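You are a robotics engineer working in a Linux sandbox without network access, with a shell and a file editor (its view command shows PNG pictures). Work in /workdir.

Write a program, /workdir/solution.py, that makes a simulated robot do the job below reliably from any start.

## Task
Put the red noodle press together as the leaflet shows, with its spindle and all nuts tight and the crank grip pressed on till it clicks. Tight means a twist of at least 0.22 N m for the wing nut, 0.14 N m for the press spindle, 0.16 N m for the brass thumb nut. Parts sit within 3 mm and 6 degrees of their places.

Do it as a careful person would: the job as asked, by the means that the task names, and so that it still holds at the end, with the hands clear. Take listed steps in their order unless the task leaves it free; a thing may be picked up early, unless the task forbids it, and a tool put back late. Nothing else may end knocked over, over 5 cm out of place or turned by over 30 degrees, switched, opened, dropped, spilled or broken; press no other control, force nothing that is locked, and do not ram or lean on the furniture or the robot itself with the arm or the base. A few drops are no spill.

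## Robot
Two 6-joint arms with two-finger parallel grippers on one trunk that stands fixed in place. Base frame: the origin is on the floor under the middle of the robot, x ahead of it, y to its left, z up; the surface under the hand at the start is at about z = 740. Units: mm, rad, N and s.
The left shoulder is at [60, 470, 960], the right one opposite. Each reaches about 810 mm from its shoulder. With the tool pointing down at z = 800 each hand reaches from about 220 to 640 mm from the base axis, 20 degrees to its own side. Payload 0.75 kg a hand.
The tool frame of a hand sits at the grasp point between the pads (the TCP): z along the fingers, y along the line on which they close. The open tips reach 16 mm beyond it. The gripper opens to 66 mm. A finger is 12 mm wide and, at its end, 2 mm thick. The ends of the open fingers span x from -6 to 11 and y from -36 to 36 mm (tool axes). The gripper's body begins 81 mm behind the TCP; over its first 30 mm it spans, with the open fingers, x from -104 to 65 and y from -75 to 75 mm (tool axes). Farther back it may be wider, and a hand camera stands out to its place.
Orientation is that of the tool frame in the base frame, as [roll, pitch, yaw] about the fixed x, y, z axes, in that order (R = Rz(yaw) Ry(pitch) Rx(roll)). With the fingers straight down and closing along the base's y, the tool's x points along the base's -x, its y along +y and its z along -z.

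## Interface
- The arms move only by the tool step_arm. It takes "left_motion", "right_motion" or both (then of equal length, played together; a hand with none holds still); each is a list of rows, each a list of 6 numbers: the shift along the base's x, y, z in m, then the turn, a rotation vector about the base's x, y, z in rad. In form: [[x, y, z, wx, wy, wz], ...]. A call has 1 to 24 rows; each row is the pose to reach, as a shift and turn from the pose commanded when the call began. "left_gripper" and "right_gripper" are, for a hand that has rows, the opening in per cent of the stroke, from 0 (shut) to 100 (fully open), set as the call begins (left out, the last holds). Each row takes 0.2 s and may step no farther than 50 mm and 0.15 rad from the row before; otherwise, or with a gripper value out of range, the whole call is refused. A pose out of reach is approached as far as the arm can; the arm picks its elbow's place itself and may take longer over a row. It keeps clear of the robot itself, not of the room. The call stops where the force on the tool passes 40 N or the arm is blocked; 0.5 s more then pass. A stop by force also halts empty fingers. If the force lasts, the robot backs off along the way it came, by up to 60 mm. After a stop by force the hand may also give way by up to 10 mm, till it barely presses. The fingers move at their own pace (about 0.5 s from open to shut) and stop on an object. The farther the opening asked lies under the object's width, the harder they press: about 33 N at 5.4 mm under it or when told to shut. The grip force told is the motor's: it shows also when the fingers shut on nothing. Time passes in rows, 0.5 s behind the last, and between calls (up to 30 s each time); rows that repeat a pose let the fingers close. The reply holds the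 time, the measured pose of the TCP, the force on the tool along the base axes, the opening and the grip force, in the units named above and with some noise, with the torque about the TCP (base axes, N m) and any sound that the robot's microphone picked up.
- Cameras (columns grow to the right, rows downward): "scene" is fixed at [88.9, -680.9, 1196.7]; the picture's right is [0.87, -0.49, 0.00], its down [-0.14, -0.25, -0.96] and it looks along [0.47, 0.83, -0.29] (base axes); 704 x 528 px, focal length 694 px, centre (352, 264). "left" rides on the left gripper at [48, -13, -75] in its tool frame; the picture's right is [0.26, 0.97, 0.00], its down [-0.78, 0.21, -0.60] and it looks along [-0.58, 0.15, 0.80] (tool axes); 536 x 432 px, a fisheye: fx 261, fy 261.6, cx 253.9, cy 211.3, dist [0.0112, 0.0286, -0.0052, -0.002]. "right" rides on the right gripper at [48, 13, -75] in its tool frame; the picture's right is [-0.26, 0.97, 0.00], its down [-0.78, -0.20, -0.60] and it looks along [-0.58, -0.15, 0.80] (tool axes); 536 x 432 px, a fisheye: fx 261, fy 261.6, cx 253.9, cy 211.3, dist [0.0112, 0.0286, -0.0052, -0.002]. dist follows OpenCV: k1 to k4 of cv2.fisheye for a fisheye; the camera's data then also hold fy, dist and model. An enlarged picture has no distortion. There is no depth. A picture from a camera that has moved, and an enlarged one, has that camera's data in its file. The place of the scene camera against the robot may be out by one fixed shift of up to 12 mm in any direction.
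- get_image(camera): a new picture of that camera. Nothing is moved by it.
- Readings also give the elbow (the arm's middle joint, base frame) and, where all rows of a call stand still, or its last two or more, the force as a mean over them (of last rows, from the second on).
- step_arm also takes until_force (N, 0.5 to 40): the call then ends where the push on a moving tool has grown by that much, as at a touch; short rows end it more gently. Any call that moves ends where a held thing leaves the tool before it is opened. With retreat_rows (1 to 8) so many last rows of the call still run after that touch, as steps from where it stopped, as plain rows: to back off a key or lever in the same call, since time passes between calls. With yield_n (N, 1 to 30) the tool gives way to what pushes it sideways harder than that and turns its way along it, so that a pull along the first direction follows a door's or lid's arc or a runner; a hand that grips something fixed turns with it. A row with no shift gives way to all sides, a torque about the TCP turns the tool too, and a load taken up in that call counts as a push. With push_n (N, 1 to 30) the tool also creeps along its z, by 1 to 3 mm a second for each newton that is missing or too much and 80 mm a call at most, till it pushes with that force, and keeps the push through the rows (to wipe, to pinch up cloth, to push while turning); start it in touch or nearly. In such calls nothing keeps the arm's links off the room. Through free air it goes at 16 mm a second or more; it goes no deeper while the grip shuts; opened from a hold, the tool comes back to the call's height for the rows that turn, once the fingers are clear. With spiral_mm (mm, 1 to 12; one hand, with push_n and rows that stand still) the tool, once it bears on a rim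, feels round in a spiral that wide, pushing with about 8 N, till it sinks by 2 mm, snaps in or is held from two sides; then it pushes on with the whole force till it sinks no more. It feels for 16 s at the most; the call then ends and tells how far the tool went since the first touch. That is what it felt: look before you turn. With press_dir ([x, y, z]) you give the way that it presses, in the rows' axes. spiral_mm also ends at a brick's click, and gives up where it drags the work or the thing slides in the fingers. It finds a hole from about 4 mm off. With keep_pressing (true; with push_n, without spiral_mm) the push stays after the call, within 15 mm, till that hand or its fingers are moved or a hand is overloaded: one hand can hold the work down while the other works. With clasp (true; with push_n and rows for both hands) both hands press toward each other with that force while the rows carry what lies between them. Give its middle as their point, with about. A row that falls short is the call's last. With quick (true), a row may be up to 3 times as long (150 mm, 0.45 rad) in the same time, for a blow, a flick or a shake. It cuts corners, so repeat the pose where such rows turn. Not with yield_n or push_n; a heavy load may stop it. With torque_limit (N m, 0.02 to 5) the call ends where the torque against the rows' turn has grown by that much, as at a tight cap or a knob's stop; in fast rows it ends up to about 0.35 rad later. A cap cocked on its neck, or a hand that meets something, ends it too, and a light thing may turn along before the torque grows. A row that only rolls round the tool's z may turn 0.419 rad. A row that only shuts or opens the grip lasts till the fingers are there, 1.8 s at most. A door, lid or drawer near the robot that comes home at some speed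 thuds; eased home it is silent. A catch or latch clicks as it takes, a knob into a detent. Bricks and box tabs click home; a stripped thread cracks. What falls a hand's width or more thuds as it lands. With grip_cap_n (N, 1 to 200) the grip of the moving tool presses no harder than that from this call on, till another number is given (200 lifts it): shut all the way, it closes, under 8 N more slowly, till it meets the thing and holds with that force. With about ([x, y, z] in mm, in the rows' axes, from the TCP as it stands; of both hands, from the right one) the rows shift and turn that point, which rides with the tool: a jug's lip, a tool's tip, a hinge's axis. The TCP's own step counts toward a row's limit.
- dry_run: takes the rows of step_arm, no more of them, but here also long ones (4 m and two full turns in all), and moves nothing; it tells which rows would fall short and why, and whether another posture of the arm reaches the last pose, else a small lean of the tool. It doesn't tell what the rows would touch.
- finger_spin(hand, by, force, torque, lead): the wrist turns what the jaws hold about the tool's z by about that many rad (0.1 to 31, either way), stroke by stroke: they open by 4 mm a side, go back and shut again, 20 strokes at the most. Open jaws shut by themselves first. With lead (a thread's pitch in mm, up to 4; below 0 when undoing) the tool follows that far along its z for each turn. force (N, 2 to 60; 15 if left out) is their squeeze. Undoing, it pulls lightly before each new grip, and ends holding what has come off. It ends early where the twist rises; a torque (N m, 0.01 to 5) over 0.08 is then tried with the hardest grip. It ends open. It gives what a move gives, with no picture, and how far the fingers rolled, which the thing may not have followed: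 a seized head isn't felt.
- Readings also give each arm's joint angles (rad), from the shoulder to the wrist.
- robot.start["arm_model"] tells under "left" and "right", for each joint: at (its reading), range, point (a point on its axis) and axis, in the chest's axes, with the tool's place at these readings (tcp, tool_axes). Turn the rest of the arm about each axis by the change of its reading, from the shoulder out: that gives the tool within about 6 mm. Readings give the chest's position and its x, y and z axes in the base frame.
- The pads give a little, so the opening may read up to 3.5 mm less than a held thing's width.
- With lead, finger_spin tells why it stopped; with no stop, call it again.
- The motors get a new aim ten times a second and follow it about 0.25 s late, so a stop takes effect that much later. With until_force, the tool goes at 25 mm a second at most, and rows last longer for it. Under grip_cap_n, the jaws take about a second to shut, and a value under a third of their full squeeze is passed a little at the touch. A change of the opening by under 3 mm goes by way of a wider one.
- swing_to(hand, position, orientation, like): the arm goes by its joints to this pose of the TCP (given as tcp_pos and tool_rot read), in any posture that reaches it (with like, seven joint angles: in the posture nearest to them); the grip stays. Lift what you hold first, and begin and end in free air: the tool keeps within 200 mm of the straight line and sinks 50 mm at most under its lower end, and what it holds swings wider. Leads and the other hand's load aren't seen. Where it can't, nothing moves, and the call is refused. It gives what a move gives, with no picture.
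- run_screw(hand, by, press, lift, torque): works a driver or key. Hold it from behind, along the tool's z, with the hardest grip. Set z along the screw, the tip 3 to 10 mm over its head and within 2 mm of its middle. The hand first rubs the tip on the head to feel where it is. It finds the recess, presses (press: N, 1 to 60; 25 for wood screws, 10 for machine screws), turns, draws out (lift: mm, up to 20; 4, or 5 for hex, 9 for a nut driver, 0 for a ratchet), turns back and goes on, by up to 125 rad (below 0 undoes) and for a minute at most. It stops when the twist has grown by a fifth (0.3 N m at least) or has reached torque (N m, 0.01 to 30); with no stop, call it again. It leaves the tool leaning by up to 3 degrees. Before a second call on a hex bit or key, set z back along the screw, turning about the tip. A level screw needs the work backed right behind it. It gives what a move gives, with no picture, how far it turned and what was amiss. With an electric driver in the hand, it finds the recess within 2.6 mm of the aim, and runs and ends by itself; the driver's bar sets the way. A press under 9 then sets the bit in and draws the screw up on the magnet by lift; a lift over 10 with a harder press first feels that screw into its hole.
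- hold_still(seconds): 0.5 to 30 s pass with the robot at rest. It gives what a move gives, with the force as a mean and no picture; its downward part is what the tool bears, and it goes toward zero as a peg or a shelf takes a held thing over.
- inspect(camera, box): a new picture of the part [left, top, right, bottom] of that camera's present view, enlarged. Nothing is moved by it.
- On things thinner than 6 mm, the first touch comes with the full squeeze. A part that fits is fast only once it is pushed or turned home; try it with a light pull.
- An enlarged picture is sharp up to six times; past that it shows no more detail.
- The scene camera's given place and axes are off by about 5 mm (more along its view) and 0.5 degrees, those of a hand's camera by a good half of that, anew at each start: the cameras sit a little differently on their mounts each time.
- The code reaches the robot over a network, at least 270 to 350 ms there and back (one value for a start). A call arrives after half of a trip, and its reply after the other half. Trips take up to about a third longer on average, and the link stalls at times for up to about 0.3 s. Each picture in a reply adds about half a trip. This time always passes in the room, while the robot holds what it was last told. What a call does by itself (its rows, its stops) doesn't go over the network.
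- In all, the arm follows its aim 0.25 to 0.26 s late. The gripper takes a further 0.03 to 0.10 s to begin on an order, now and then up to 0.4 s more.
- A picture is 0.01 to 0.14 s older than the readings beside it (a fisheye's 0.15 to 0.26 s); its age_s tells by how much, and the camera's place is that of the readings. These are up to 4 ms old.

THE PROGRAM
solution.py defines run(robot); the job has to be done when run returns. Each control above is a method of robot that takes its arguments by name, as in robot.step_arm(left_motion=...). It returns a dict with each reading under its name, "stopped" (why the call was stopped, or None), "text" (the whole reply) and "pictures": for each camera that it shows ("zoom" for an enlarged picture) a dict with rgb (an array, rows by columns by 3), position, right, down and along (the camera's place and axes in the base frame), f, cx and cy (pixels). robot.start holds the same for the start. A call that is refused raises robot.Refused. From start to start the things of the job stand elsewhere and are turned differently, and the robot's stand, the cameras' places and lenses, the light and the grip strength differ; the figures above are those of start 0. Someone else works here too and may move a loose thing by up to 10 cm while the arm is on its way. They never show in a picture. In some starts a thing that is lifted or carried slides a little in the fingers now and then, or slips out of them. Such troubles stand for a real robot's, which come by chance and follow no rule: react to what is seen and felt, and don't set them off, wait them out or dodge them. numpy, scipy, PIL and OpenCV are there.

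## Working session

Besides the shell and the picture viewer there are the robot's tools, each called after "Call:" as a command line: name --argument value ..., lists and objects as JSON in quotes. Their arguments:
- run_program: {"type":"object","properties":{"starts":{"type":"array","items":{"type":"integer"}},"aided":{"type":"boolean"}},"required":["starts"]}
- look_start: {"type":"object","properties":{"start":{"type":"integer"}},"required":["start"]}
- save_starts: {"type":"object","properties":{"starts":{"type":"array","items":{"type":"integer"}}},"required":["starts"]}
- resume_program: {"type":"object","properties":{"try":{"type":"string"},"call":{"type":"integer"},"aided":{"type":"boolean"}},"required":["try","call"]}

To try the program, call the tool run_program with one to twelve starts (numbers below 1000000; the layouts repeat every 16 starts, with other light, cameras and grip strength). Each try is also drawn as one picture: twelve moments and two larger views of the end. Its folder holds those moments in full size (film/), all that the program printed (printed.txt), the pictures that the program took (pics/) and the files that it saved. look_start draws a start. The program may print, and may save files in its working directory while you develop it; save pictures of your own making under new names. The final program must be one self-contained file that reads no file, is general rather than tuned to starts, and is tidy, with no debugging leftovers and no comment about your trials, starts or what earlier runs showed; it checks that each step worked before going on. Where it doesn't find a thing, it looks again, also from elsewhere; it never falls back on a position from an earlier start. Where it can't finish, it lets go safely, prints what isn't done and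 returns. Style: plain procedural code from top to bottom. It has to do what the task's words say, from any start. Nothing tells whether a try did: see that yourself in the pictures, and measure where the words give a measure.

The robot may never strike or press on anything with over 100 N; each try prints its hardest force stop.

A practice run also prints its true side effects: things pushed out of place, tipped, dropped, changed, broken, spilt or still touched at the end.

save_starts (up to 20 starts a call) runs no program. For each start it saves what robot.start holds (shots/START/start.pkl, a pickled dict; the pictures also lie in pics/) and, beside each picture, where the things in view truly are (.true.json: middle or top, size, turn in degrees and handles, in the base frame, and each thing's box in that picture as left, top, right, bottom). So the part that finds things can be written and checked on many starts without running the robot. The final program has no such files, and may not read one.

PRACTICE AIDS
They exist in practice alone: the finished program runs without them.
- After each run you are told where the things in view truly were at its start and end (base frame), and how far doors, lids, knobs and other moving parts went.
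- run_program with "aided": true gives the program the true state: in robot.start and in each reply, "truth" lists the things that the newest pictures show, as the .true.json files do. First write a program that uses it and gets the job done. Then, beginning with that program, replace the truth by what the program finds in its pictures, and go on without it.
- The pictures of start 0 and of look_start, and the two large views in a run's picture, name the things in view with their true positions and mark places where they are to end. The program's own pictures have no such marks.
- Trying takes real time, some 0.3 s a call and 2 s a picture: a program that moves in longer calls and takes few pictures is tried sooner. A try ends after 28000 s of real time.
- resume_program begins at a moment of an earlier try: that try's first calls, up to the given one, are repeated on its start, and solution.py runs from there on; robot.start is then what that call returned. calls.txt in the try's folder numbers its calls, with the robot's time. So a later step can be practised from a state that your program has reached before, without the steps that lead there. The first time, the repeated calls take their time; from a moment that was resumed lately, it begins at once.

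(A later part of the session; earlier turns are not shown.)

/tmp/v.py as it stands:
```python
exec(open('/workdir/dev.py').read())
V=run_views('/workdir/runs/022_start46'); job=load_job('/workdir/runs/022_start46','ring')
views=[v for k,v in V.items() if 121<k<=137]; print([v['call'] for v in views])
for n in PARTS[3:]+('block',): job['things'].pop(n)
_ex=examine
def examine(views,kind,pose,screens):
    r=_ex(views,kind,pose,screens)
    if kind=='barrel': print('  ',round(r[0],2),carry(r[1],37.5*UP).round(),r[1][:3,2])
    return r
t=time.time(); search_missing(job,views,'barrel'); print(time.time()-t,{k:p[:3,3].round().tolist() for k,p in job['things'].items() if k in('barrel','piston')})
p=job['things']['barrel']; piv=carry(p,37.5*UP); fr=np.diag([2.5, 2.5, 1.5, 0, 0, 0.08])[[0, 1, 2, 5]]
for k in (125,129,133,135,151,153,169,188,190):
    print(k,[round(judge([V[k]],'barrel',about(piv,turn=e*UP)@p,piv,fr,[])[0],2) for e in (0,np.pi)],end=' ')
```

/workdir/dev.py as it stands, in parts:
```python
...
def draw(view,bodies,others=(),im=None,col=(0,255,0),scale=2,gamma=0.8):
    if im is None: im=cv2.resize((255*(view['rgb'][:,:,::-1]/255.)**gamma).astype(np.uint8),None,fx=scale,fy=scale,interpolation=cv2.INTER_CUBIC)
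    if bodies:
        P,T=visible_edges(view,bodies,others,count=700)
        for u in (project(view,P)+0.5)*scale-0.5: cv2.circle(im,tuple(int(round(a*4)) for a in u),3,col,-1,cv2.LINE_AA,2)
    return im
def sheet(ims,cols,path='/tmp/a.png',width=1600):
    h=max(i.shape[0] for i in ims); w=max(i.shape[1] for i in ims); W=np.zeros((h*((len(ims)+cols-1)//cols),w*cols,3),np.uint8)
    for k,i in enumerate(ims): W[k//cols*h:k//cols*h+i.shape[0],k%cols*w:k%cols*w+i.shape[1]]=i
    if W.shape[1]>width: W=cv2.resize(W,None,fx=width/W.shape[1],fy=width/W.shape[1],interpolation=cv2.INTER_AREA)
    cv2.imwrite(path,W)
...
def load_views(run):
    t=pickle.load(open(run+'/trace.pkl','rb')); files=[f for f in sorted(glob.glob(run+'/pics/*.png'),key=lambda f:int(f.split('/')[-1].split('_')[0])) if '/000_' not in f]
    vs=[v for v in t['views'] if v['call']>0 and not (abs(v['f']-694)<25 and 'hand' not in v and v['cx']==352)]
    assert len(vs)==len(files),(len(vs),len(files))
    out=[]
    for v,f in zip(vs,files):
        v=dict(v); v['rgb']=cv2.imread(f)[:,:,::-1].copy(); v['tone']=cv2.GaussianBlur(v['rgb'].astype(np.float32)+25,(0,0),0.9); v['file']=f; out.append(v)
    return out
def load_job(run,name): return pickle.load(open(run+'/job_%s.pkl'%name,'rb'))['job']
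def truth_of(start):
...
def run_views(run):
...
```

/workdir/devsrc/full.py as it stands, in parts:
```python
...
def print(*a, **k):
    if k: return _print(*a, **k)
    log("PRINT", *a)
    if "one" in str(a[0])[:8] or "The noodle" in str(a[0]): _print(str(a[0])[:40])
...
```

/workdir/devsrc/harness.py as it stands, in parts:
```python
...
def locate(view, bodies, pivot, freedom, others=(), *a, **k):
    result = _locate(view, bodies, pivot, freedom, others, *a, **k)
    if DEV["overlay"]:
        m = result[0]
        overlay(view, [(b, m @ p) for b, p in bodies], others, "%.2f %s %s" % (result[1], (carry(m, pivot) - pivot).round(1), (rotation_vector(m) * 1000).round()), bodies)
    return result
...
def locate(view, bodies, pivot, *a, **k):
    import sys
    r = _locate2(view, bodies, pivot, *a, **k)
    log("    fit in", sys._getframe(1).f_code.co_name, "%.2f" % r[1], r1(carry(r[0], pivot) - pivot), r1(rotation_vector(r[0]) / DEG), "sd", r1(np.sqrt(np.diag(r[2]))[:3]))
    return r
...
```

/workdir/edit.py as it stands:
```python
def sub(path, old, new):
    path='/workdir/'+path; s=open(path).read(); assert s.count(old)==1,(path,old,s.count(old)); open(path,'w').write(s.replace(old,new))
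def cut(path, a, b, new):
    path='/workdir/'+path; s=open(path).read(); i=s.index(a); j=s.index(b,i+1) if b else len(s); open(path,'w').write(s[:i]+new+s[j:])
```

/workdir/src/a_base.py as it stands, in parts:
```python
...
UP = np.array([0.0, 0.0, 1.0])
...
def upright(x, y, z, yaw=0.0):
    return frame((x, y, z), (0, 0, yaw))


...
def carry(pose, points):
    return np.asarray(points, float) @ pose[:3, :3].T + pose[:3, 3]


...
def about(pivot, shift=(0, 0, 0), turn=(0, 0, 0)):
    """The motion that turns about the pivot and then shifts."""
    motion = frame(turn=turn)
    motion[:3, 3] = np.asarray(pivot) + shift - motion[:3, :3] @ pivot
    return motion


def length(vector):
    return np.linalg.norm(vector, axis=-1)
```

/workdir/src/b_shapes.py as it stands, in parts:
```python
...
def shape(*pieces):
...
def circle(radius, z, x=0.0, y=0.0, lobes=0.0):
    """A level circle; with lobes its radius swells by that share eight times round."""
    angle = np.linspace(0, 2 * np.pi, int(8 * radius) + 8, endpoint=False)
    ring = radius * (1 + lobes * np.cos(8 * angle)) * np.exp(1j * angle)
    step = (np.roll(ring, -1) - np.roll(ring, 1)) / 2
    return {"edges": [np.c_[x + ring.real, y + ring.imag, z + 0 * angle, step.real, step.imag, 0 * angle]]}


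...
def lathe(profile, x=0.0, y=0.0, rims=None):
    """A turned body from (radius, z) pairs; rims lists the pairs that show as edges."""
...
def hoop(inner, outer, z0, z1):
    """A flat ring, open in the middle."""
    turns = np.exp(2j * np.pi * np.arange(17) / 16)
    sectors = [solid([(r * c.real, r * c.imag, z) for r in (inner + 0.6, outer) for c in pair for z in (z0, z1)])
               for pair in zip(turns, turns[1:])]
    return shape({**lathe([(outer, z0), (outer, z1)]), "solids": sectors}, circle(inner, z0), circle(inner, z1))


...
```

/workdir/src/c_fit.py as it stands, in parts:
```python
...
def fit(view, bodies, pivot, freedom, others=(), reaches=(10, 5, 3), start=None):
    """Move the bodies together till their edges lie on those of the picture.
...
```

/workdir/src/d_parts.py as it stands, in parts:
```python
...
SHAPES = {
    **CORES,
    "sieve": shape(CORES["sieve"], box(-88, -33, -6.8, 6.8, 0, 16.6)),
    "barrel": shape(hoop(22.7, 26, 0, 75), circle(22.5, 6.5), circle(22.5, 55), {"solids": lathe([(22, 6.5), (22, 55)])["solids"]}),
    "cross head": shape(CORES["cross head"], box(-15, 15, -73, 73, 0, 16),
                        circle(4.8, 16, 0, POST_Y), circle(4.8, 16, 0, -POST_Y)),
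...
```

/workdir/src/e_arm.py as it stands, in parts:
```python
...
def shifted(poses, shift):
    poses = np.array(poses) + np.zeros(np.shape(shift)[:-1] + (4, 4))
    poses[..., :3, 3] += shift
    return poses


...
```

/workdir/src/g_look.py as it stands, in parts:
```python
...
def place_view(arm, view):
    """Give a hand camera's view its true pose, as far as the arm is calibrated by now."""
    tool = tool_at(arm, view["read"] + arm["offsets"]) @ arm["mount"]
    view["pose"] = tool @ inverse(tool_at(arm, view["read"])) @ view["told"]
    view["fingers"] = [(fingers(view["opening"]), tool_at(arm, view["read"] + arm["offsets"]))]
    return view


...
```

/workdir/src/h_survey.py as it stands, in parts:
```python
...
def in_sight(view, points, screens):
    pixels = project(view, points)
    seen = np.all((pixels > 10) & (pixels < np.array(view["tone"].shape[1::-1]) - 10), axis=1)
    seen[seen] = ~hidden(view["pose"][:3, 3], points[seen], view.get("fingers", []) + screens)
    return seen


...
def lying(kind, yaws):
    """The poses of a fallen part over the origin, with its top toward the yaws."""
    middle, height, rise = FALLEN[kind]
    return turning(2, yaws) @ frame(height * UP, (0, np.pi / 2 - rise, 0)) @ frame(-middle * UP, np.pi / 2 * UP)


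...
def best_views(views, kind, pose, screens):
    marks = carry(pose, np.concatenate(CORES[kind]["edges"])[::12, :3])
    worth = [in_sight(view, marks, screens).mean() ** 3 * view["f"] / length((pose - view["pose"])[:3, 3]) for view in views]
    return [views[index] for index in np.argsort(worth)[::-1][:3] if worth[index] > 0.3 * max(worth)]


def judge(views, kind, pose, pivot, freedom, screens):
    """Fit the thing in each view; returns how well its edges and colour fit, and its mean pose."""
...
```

```bash
cd /workdir; python3 - <<'E'
from edit import *
sub('src/h_survey.py','''    worth = [in_sight(view, marks, screens).mean() ** 3 * view["f"] / length((pose - view["pose"])[:3, 3]) for view in views]
''','''    seen = np.array([in_sight(view, marks, screens).mean() for view in views])
    worth = (seen > 0.55) * seen ** 3 * [view["f"] / length((pose - view["pose"])[:3, 3]) for view in views]
''')
E
for s in 33 36 46 38 43 47; do grep -o "'tub [0-9]': \[[^]]*\]" runs/022_start$s/log.txt | sed "s/'tub .': //; s/\.[0-9]//g; s/, 0\]/]/" | tr '\n' ' '; echo; done; OMP_NUM_THREADS=1 python3 /tmp/v.py | grep -v "^   0.0 " | sed 's/np.float64//g'
```

```text
[423, -333] [519, -334] [516, -421, -0] [421, -420] [325, -418, -0] [327, -331, -0] 
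[484, -273] [579, -273] [389, -362] [389, -273] [580, -360] 
[426, -272] [521, -272] [332, -362] [427, -361] [520, -359, -0] [331, -273] 
[422, -225] [328, -314] [328, -226] [516, -225, -0] [518, -314] 
[432, -226] [339, -315] [527, -225] [336, -227, -0] 
[329, -126] [426, -125] [520, -127] 
[125, 127, 129, 131, 133, 135, 137]
   0.63 [ 629. -241.  766.] [0.88 0.47 0.  ]
   0.54 [556. 172. 766.] [-0.83  0.55  0.  ]
30.30008101463318 {'piston': [625.0, 132.0, 740.0], 'barrel': [596.0, -259.0, 766.0]}
125 [(0.0), (0.0)] 129 [(0.55), (0.54)] 133 [(0.0), (0.0)] 135 [(0.0), (0.0)] 151 [(0.14), (0.16)] 153 [(0.0), (0.0)] 169 [(0.0), (0.0)] 188 [(0.0), (0.0)] 190 [(0.0), (0.0)] 
```

```bash
cd /workdir; cat >> /tmp/v.py <<'E'
sheet([draw(V[k],[(SHAPES['barrel'],p)],scale=1) for k in (129,137,135)],3)
E
OMP_NUM_THREADS=1 python3 /tmp/v.py >/dev/null
```

```text
(no output)
```

View /tmp/a.png

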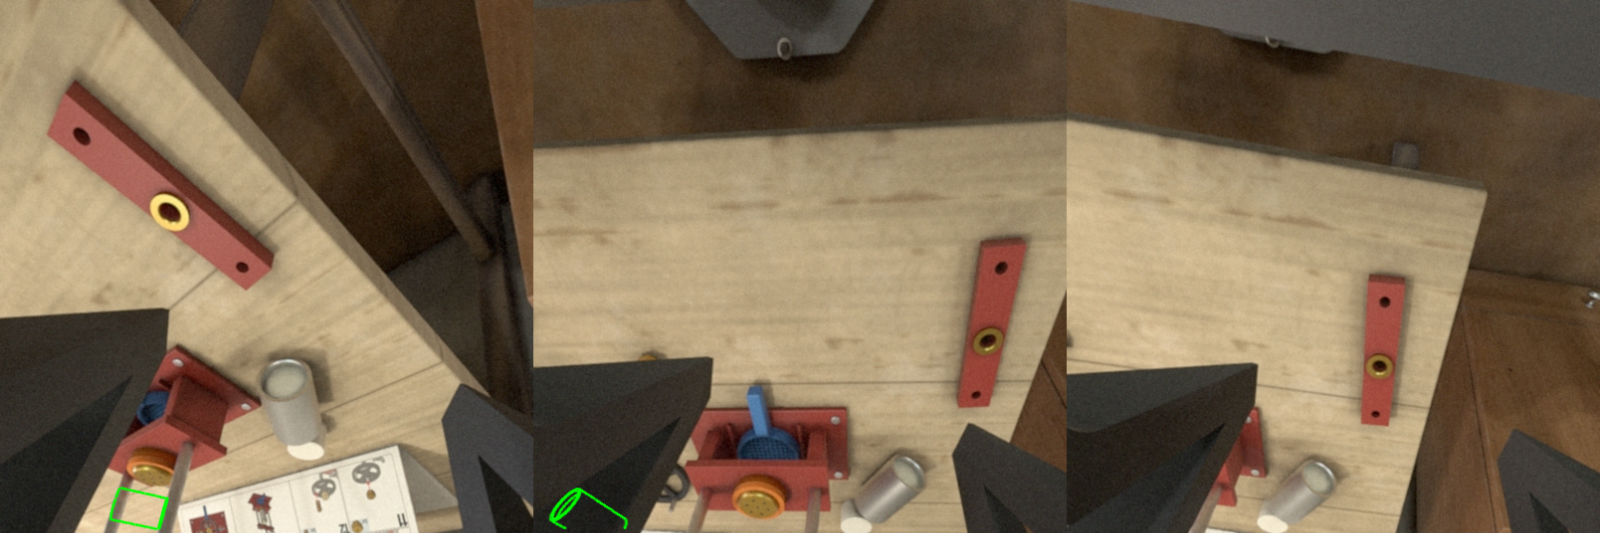

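```bash
cd /workdir; python3 - <<'E'
from edit import *
sub('src/h_survey.py','''    worth = (seen > 0.55) * seen ** 3 * [view["f"] / length((pose - view["pose"])[:3, 3]) for view in views]
''','''    detail = np.array([view["f"] / length((pose - view["pose"])[:3, 3]) for view in views])
    worth = (seen > 0.55) * (detail > 0.68) * seen ** 3 * detail
''')
E
cat > /tmp/v.py <<'E'
exec(open('/workdir/dev.py').read())
V=run_views('/workdir/runs/022_start46')
p0=shifted(lying('barrel',np.arctan2(-0.55,0.83)),(556,172,740)); piv=carry(p0,37.5*UP); fr=np.diag([2.5, 2.5, 1.5, 0, 0, 0.08])[[0, 1, 2, 5]]
wall=hoop(22.7,26,0,75)
for k in (125,129,133,135,151,153,169,188,190):
    m,s,_=fit(V[k],[(wall,p0)],piv,fr,[(lathe([(22,3),(22,72)]),p0)],(9,5,3)); p=m@p0
    print(k,round(s,2),[int(100*fit(V[k],[(shape(circle(22.5,z)),p)],piv,np.diag([.1]*6),[(wall,p)],(3,))[1]) for z in (2,4,5,6,7,8,10,12,16,20)],[round(judge([V[k]],'barrel',about(piv,turn=e*UP)@p,piv,fr,[])[0],2).item() for e in (0,np.pi)])
V=load_views('/workdir/runs/008_start17'); job=load_job('/workdir/runs/008_start17','cal'); tr=truth_of(17)['barrel'][0]['centre']
for v in V:
    if 'hand' in v:
        v=place_view(job['arms'][v['hand']],v); p0=upright(tr[0],tr[1],740)
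        if in_sight(v,carry(p0,[[0,0,70]]),[])[0]:
            m,s,_=locate(v,[(wall,p0)],p0[:3,3],np.diag([5,5,1,0,0,0])[:3],[(lathe([(22,3),(22,72)]),p0)]); p=m@p0
            print('up',round(s,2),[int(100*fit(v,[(shape(circle(22.5,75-z)),p)],piv,np.diag([.1]*3+[0]*3)[:3],[(wall,p)],(3,))[1]) for z in (2,4,6,8,12,16,18,20,22,24)])
E
OMP_NUM_THREADS=1 python3 /tmp/v.py
```

```text
125 0.56 [43, 52, 42, 32, 24, 25, 49, 26, 24, 10] [0.52, 0.52]
129 0.49 [55, 62, 62, 57, 49, 29, 36, 43, 30, 23] [0.49, 0.46]
133 0.57 [27, 38, 44, 37, 47, 61, 70, 4, 36, 0] [0.53, 0.56]
135 0.53 [51, 63, 52, 38, 22, 20, 38, 43, 37, 10] [0.5, 0.49]
151 0.6 [41, 12, 42, 55, 40, 42, 49, 29, 10, 18] [0.59, 0.58]
153 0.5 [55, 65, 63, 52, 31, 19, 38, 42, 29, 12] [0.49, 0.47]
169 0.46 [50, 61, 49, 32, 23, 19, 38, 30, 21, 19] [0.44, 0.43]
188 0.53 [32, 38, 50, 52, 44, 55, 66, 9, 55, 0] [0.5, 0.52]
190 0.61 [41, 43, 33, 21, 12, 37, 64, 21, 1, 18] [0.57, 0.58]
up 0.66 [58, 63, 42, 23, 14, 46, 50, 35, 24, 26]
up 0.52 [55, 45, 11, 6, 12, 22, 29, 39, 0, 0]
up 0.44 [51, 32, 10, 9, 10, 16, 12, 16, 21, 0]
up 0.6 [57, 54, 18, 9, 16, 52, 24, 45, 59, 23]
```

```bash
cd /workdir && ls && wc -l src/*.py && cat build.sh
```

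```text
build.sh
dev.py
devsrc
dry.py
edit.py
mont.py
pics
plan_view.py
runs
shots
solution.py
src
start0
   73 src/a_base.py
   68 src/b_shapes.py
  182 src/c_fit.py
   94 src/d_parts.py
  152 src/e_arm.py
  203 src/f_move.py
  123 src/g_look.py
  257 src/h_survey.py
  188 src/i_plan.py
  219 src/j_handle.py
  159 src/k_screw.py
   26 src/kin0.py
  127 src/m_job.py
 1871 total
#!/bin/bash
# ./build.sh            -> final solution.py
# ./build.sh devmain.py -> solution.py with the logging harness and that main
cd /workdir
if [ -z "$1" ]; then cat src/[a-y]_*.py > solution.py; else cat src/[a-y]_*.py devsrc/harness.py "$1" > solution.py; fi
python3 -c "import ast;ast.parse(open('solution.py').read())" && wc -l solution.py
```

```bash
cd /workdir && cat src/a_base.py src/b_shapes.py src/c_fit.py
```

```text
"""Assemble the noodle press with two soft arms, guided by their hand cameras.

Lengths are in mm, angles in rad, poses are 4 x 4 matrices.
"""
import cv2
import numpy as np
from scipy.optimize import least_squares
from scipy.sparse.csgraph import dijkstra
from scipy.spatial import ConvexHull
from scipy.spatial.transform import Rotation

TABLE = 740.0
HANDS = ("left", "right")
UP = np.array([0.0, 0.0, 1.0])
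DEG = np.pi / 180


# ---------------------------------------------------------------- poses

def frame(position=(0, 0, 0), turn=(0, 0, 0)):
    """The pose with this position and rotation vector."""
    pose = np.eye(4)
    pose[:3, :3] = cv2.Rodrigues(np.array(turn, float))[0]
    pose[:3, 3] = position
    return pose


def upright(x, y, z, yaw=0.0):
    return frame((x, y, z), (0, 0, yaw))


def inverse(pose):
    back = np.eye(4)
    back[:3, :3] = pose[:3, :3].T
    back[:3, 3] = -pose[:3, :3].T @ pose[:3, 3]
    return back


def carry(pose, points):
    return np.asarray(points, float) @ pose[:3, :3].T + pose[:3, 3]


def rotation_vector(pose):
    return Rotation.from_matrix(pose[:3, :3]).as_rotvec()


def yaw_of(pose):
    return np.arctan2(pose[1, 0] - pose[0, 1], pose[0, 0] + pose[1, 1])


def lean_of(pose):
    return np.arccos(np.clip(pose[2, 2], -1, 1))


def standing(pose):
    return lean_of(pose) < 25 * DEG


def wrap(angle, period=2 * np.pi):
    return (angle + period / 2) % period - period / 2


def about(pivot, shift=(0, 0, 0), turn=(0, 0, 0)):
    """The motion that turns about the pivot and then shifts."""
    motion = frame(turn=turn)
    motion[:3, 3] = np.asarray(pivot) + shift - motion[:3, :3] @ pivot
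    return motion


def length(vector):
    return np.linalg.norm(vector, axis=-1)


# ---------------------------------------------------------------- shapes
# A shape holds its edges (points and tangents), its round flanks, whose outline depends
# on the view, convex solids that hide what lies behind them, and blocks to keep clear of
# (middle, half sizes and the radius by which they are widened sideways).

def shape(*pieces):
    body = {key: [item for piece in pieces for item in piece.get(key, [])]
            for key in ("edges", "flanks", "solids", "blocks")}
    if body["blocks"]:
        blocks = np.array(body["blocks"])
        halves = blocks[:, 3:6] + blocks[:, 6:] * (1, 1, 0)
        body["bounds"] = np.array([(blocks[:, :3] - halves).min(0), (blocks[:, :3] + halves).max(0)])
    return body


def solid(corners):
    planes = ConvexHull(corners).equations
    return planes[np.unique(planes.round(4), axis=0, return_index=True)[1]]


def circle(radius, z, x=0.0, y=0.0, lobes=0.0):
    """A level circle; with lobes its radius swells by that share eight times round."""
    angle = np.linspace(0, 2 * np.pi, int(8 * radius) + 8, endpoint=False)
    ring = radius * (1 + lobes * np.cos(8 * angle)) * np.exp(1j * angle)
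    step = (np.roll(ring, -1) - np.roll(ring, 1)) / 2
    return {"edges": [np.c_[x + ring.real, y + ring.imag, z + 0 * angle, step.real, step.imag, 0 * angle]]}


def line(start, end):
    start, end = np.array(start, float), np.array(end, float)
    count = int(length(end - start) + 0.37) + 1
    share = (np.arange(count)[:, None] + 0.5) / count
    return {"edges": [np.c_[start + share * (end - start), np.tile((end - start) / count, (count, 1))]]}


def lathe(profile, x=0.0, y=0.0, rims=None):
    """A turned body from (radius, z) pairs; rims lists the pairs that show as edges."""
    pieces = [circle(*profile[i], x, y) for i in (range(len(profile)) if rims is None else rims)]
    ring = np.exp(2j * np.pi * np.arange(16) / 16)
    for (r0, z0), (r1, z1) in zip(profile, profile[1:]):
        if z1 > z0:
            corners = [(x + r * c.real, y + r * c.imag, z) for r, z in ((r0, z0), (r1, z1)) for c in ring]
            pieces.append({"flanks": [(x, y, r0, z0, r1, z1)], "solids": [solid(corners)],
                           "blocks": [(x, y, (z0 + z1) / 2, 0, 0, (z1 - z0) / 2, max(r0, r1))]})
    return shape(*pieces)


def prism(outline, z0, z1, pose=np.eye(4)):
    low, high = (carry(pose, [(x, y, z) for x, y in outline]) for z in (z0, z1))
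    lines = [line(a, b) for ring in (low, high) for a, b in zip(ring, np.roll(ring, 1, 0))]
    lines += [line(a, b) for a, b in zip(low, high)]
    corners = np.r_[low, high]
    block = np.r_[(corners.max(0) + corners.min(0)) / 2, np.ptp(corners, axis=0) / 2, 0]
    return shape({"solids": [solid(corners)], "blocks": [block]}, *lines)


def hoop(inner, outer, z0, z1):
    """A flat ring, open in the middle."""
    turns = np.exp(2j * np.pi * np.arange(17) / 16)
    sectors = [solid([(r * c.real, r * c.imag, z) for r in (inner + 0.6, outer) for c in pair for z in (z0, z1)])
               for pair in zip(turns, turns[1:])]
    return shape({**lathe([(outer, z0), (outer, z1)]), "solids": sectors}, circle(inner, z0), circle(inner, z1))


def box(x0, x1, y0, y1, z0, z1):
    return prism([(x0, y0), (x1, y0), (x1, y1), (x0, y1)], z0, z1)


# ---------------------------------------------------------------- fitting shapes to pictures

def prepare(picture):
    """Add the camera's pose and the colour gradients to a picture."""
    view = dict(picture)
    view["pose"] = np.eye(4)
    view["pose"][:3, :3] = Rotation.from_matrix(np.c_[view["right"], view["down"], view["along"]]).as_matrix()
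    view["pose"][:3, 3] = view["position"]
    view["tone"] = cv2.GaussianBlur(view["rgb"].astype(np.float32) + 25, (0, 0), 0.9)
    return view


def project(view, points):
    x, y, z = np.moveaxis(carry(inverse(view["pose"]), points), -1, 0)
    if view.get("model") == "fisheye":
        radius = np.hypot(x, y) + 1e-9
        angle = np.arctan2(radius, z)
        scale = angle * np.polyval(np.r_[view["dist"][::-1], 1], np.minimum(angle, 1.5) ** 2) / radius
    else:
        scale = 1 / np.maximum(z, 1e-3)
    return np.stack([view["cx"] - 0.5 + view["f"] * x * scale,
                     view["cy"] - 0.5 + view.get("fy", view["f"]) * y * scale], -1)


def hidden(eye, points, bodies):
    """Which points lie behind any of the bodies (shape, pose), seen from the eye."""
    result = np.zeros(len(points), bool)
    for body, pose in bodies:
        local, source = carry(inverse(pose), points), carry(inverse(pose), eye)
        for planes in body["solids"]:
            near = local @ planes[:, :3].T + planes[:, 3] + 0.15
            far = source @ planes[:, :3].T + planes[:, 3] + 0.15
            crossing = near / np.where(near == far, 1e-9, near - far)
            enter = np.where(near > 0, np.where(far < 0, crossing, 2), 0).max(1)
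            leave = np.where((near <= 0) & (far > 0), crossing, 1).min(1)
            result |= enter < leave
    return result


def outline(body, eye):
    """Edge points and tangents of a shape for an eye given in its own frame."""
    edges = list(body["edges"])
    for x, y, r0, z0, r1, z1 in body["flanks"]:
        towards = complex(eye[0] - x, eye[1] - y)
        cos = (r0 + (r1 - r0) / (z1 - z0) * (eye[2] - z0)) / (abs(towards) + 1e-9)
        if abs(cos) < 1:
            for side in (1, -1):
                out = np.exp(1j * (np.angle(towards) + side * np.arccos(cos)))
                edges += line((x + r0 * out.real, y + r0 * out.imag, z0),
                              (x + r1 * out.real, y + r1 * out.imag, z1))["edges"]
    edges = np.concatenate(edges)
    return edges[:, :3], edges[:, 3:]


def visible_edges(view, bodies, others=(), count=500):
    """About count evenly spread points on the visible edges of the bodies, with their tangents."""
    eye = view["pose"][:3, 3]
    found = []
    for body, pose in bodies:
        points, tangents = outline(body, carry(inverse(pose), eye))
        found.append(np.c_[carry(pose, points), tangents @ pose[:3, :3].T])
    points, tangents = np.hsplit(np.concatenate(found), 2)
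    pixels = project(view, points)
    inside = np.all((pixels > 4) & (pixels < np.array(view["tone"].shape[1::-1]) - 5), axis=1)
    travel = np.cumsum(length(project(view, points + tangents) - pixels) * inside)
    spacing = max(travel[-1] / (2 * count), 2.0)
    chosen = np.flatnonzero(np.diff(travel // spacing, prepend=0) > 0)
    chosen = chosen[~hidden(eye, points[chosen], list(bodies) + list(others))]
    return points[chosen], tangents[chosen]


def image_normals(view, points, tangents):
    pixels = project(view, points)
    along = project(view, points + 0.1 * tangents) - pixels
    along /= length(along)[:, None] + 1e-12
    return pixels, along[:, ::-1] * (1, -1)


def edge_peaks(view, pixels, normals, reach):
    """Offsets and strengths of the colour steps along each normal."""
    steps = np.arange(-reach - 2, reach + 3)
    profile = 0
    for aside in (-2, 0, 2):
        spots = pixels[:, None] + steps[:, None] * normals[:, None] + aside * (normals[:, None, ::-1] * (1, -1))
        profile = profile + cv2.remap(view["tone"], spots.astype(np.float32), None, cv2.INTER_LINEAR,
                                      borderMode=cv2.BORDER_REPLICATE)
    change = (profile[:, 2:] - profile[:, :-2]) / 2
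    slope = length(change)
    before, here, after = slope[:, :-2], slope[:, 1:-1], slope[:, 2:]
    contrast = length(change[:, 1:-1] / profile[:, 2:-2])
    peak = (here >= before) & (here > after) & (contrast > 0.012)
    offsets = steps[2:-2] + 0.5 * (before - after) / np.where(peak, before - 2 * here + after, 1)
    return offsets, peak * contrast / (contrast + 0.04)


def fit(view, bodies, pivot, freedom, others=(), reaches=(10, 5, 3), start=None):
    """Move the bodies together till their edges lie on those of the picture.

    Each row of freedom is one standard deviation of a possible (shift, turn) about the pivot.
    Returns the motion, the share of edge points that found an edge, and the covariance of
    the shift and turn.
    """
    amounts = np.zeros(len(freedom)) if start is None else np.array(start, float)
    share, information = 0.0, np.eye(len(freedom))

    def motion_of(values):
        return about(pivot, *np.split(values @ freedom, 2))

    for reach in reaches:
        motion = motion_of(amounts)
        points, tangents = visible_edges(view, [(body, motion @ pose) for body, pose in bodies], others)
        if len(points) < 12:
            return motion, 0.0, freedom.T @ freedom
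        pixels, normals = image_normals(view, points, tangents)
        offsets, strength = edge_peaks(view, pixels, normals, reach)
        points = carry(inverse(motion), points)
        slopes = np.stack([((project(view, carry(motion_of(amounts + 1e-3 * unit), points)) - pixels) * normals).sum(1)
                           for unit in np.eye(len(freedom))], 1) * 1e3
        rows, change = np.arange(len(points)), np.zeros(len(freedom))
        for width in np.geomspace(0.6 * reach, max(0.25 * reach, 0.9), 6):
            gaps = offsets - (slopes @ change)[:, None]
            liking = strength * np.exp(-0.5 * (gaps / width) ** 2)
            best = liking.argmax(1)
            weights = liking[rows, best] / (3 * width) ** 2
            information = slopes.T @ (slopes * weights[:, None]) + np.eye(len(freedom))
            change = np.linalg.solve(information, slopes.T @ (weights * offsets[rows, best]) - amounts)
        amounts += change
        share = (strength * np.exp(-0.5 * ((offsets - (slopes @ change)[:, None]) / 1.2) ** 2)).max(1).mean()
    return motion_of(amounts), share, freedom.T @ np.linalg.inv(information) @ freedom


def edge_field(view, shrink):
    """How strongly each pixel of the shrunk picture is an edge, for 12 directions of the normal."""
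    key = ("field", shrink)
    if key not in view:
        tone = cv2.resize(np.log(view["tone"]), None, fx=1 / shrink, fy=1 / shrink, interpolation=cv2.INTER_AREA)
        gx, gy = (cv2.Sobel(tone, cv2.CV_32F, *order, scale=1 / 8) for order in ((1, 0), (0, 1)))
        xx, yy, xy = (gx * gx).sum(2), (gy * gy).sum(2), (gx * gy).sum(2)
        power = np.sqrt(xx + yy)
        power = power / (power + 0.04) / (xx + yy + 1e-9)
        angles = np.arange(12, dtype=np.float32) * np.float32(np.pi / 6)
        view[key] = np.stack([power * ((xx - yy) * np.cos(a) + 2 * xy * np.sin(a)) for a in angles])
    return view[key]


def edge_scores(view, pixels, normals, shrink):
    """Mean agreement of the picture's edges with sets of pixels (..., point, 2) and their normals."""
    field = edge_field(view, shrink)
    bins = np.rint(np.arctan2(normals[..., 1], normals[..., 0]) * 12 / np.pi).astype(int) % 12
    column, row = np.moveaxis(((pixels + 0.5) / shrink).astype(int), -1, 0)
    inside = (column >= 0) & (column < field.shape[2]) & (row >= 0) & (row < field.shape[1])
    return (field[bins, row * inside, column * inside] * inside).mean(-1)


def locate(view, bodies, pivot, freedom, others=(), tries=3):
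    """Like fit, but first searches the whole range that the freedom allows."""
    points, tangents = visible_edges(view, bodies, others, count=160)
    if len(points) < 12:
        return np.eye(4), 0.0, freedom.T @ freedom
    pixels, normals = image_normals(view, points, tangents)
    flow = np.stack([project(view, carry(about(pivot, *np.split(1e-3 * row, 2)), points)) - pixels
                     for row in freedom]) * 1e3
    modes, spread, _ = np.linalg.svd((flow * normals).sum(2) / np.sqrt(len(points)), full_matrices=False)
    for shrink in (2, 3, 4, 6, 8, 12):
        halves = np.floor(2.5 * spread / (0.8 * shrink)).astype(int)
        if np.prod(2 * halves + 1.0) < 25000:
            break
    grid = np.stack(np.meshgrid(*[np.arange(-n, n + 1) * 0.8 * shrink / (s + 1e-9)
                                  for n, s in zip(halves, spread)]), -1).reshape(-1, len(spread))
    grid = grid[length(grid) < 3.2]
    moved = pixels + np.tensordot(grid @ modes.T, flow, 1)
    scores = edge_scores(view, moved, normals, shrink) - 0.004 * length(grid) ** 2
    results = []
    for _ in range(tries):
        best = scores.argmax()
        if np.isinf(scores[best]):
            break
        results.append(fit(view, bodies, pivot, freedom, others, (2 * shrink + 2, shrink + 2, 3), modes @ grid[best]))
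        scores[length((grid - grid[best]) * spread) < 2 * shrink] = -np.inf
    return max(results, key=lambda result: result[1])
```

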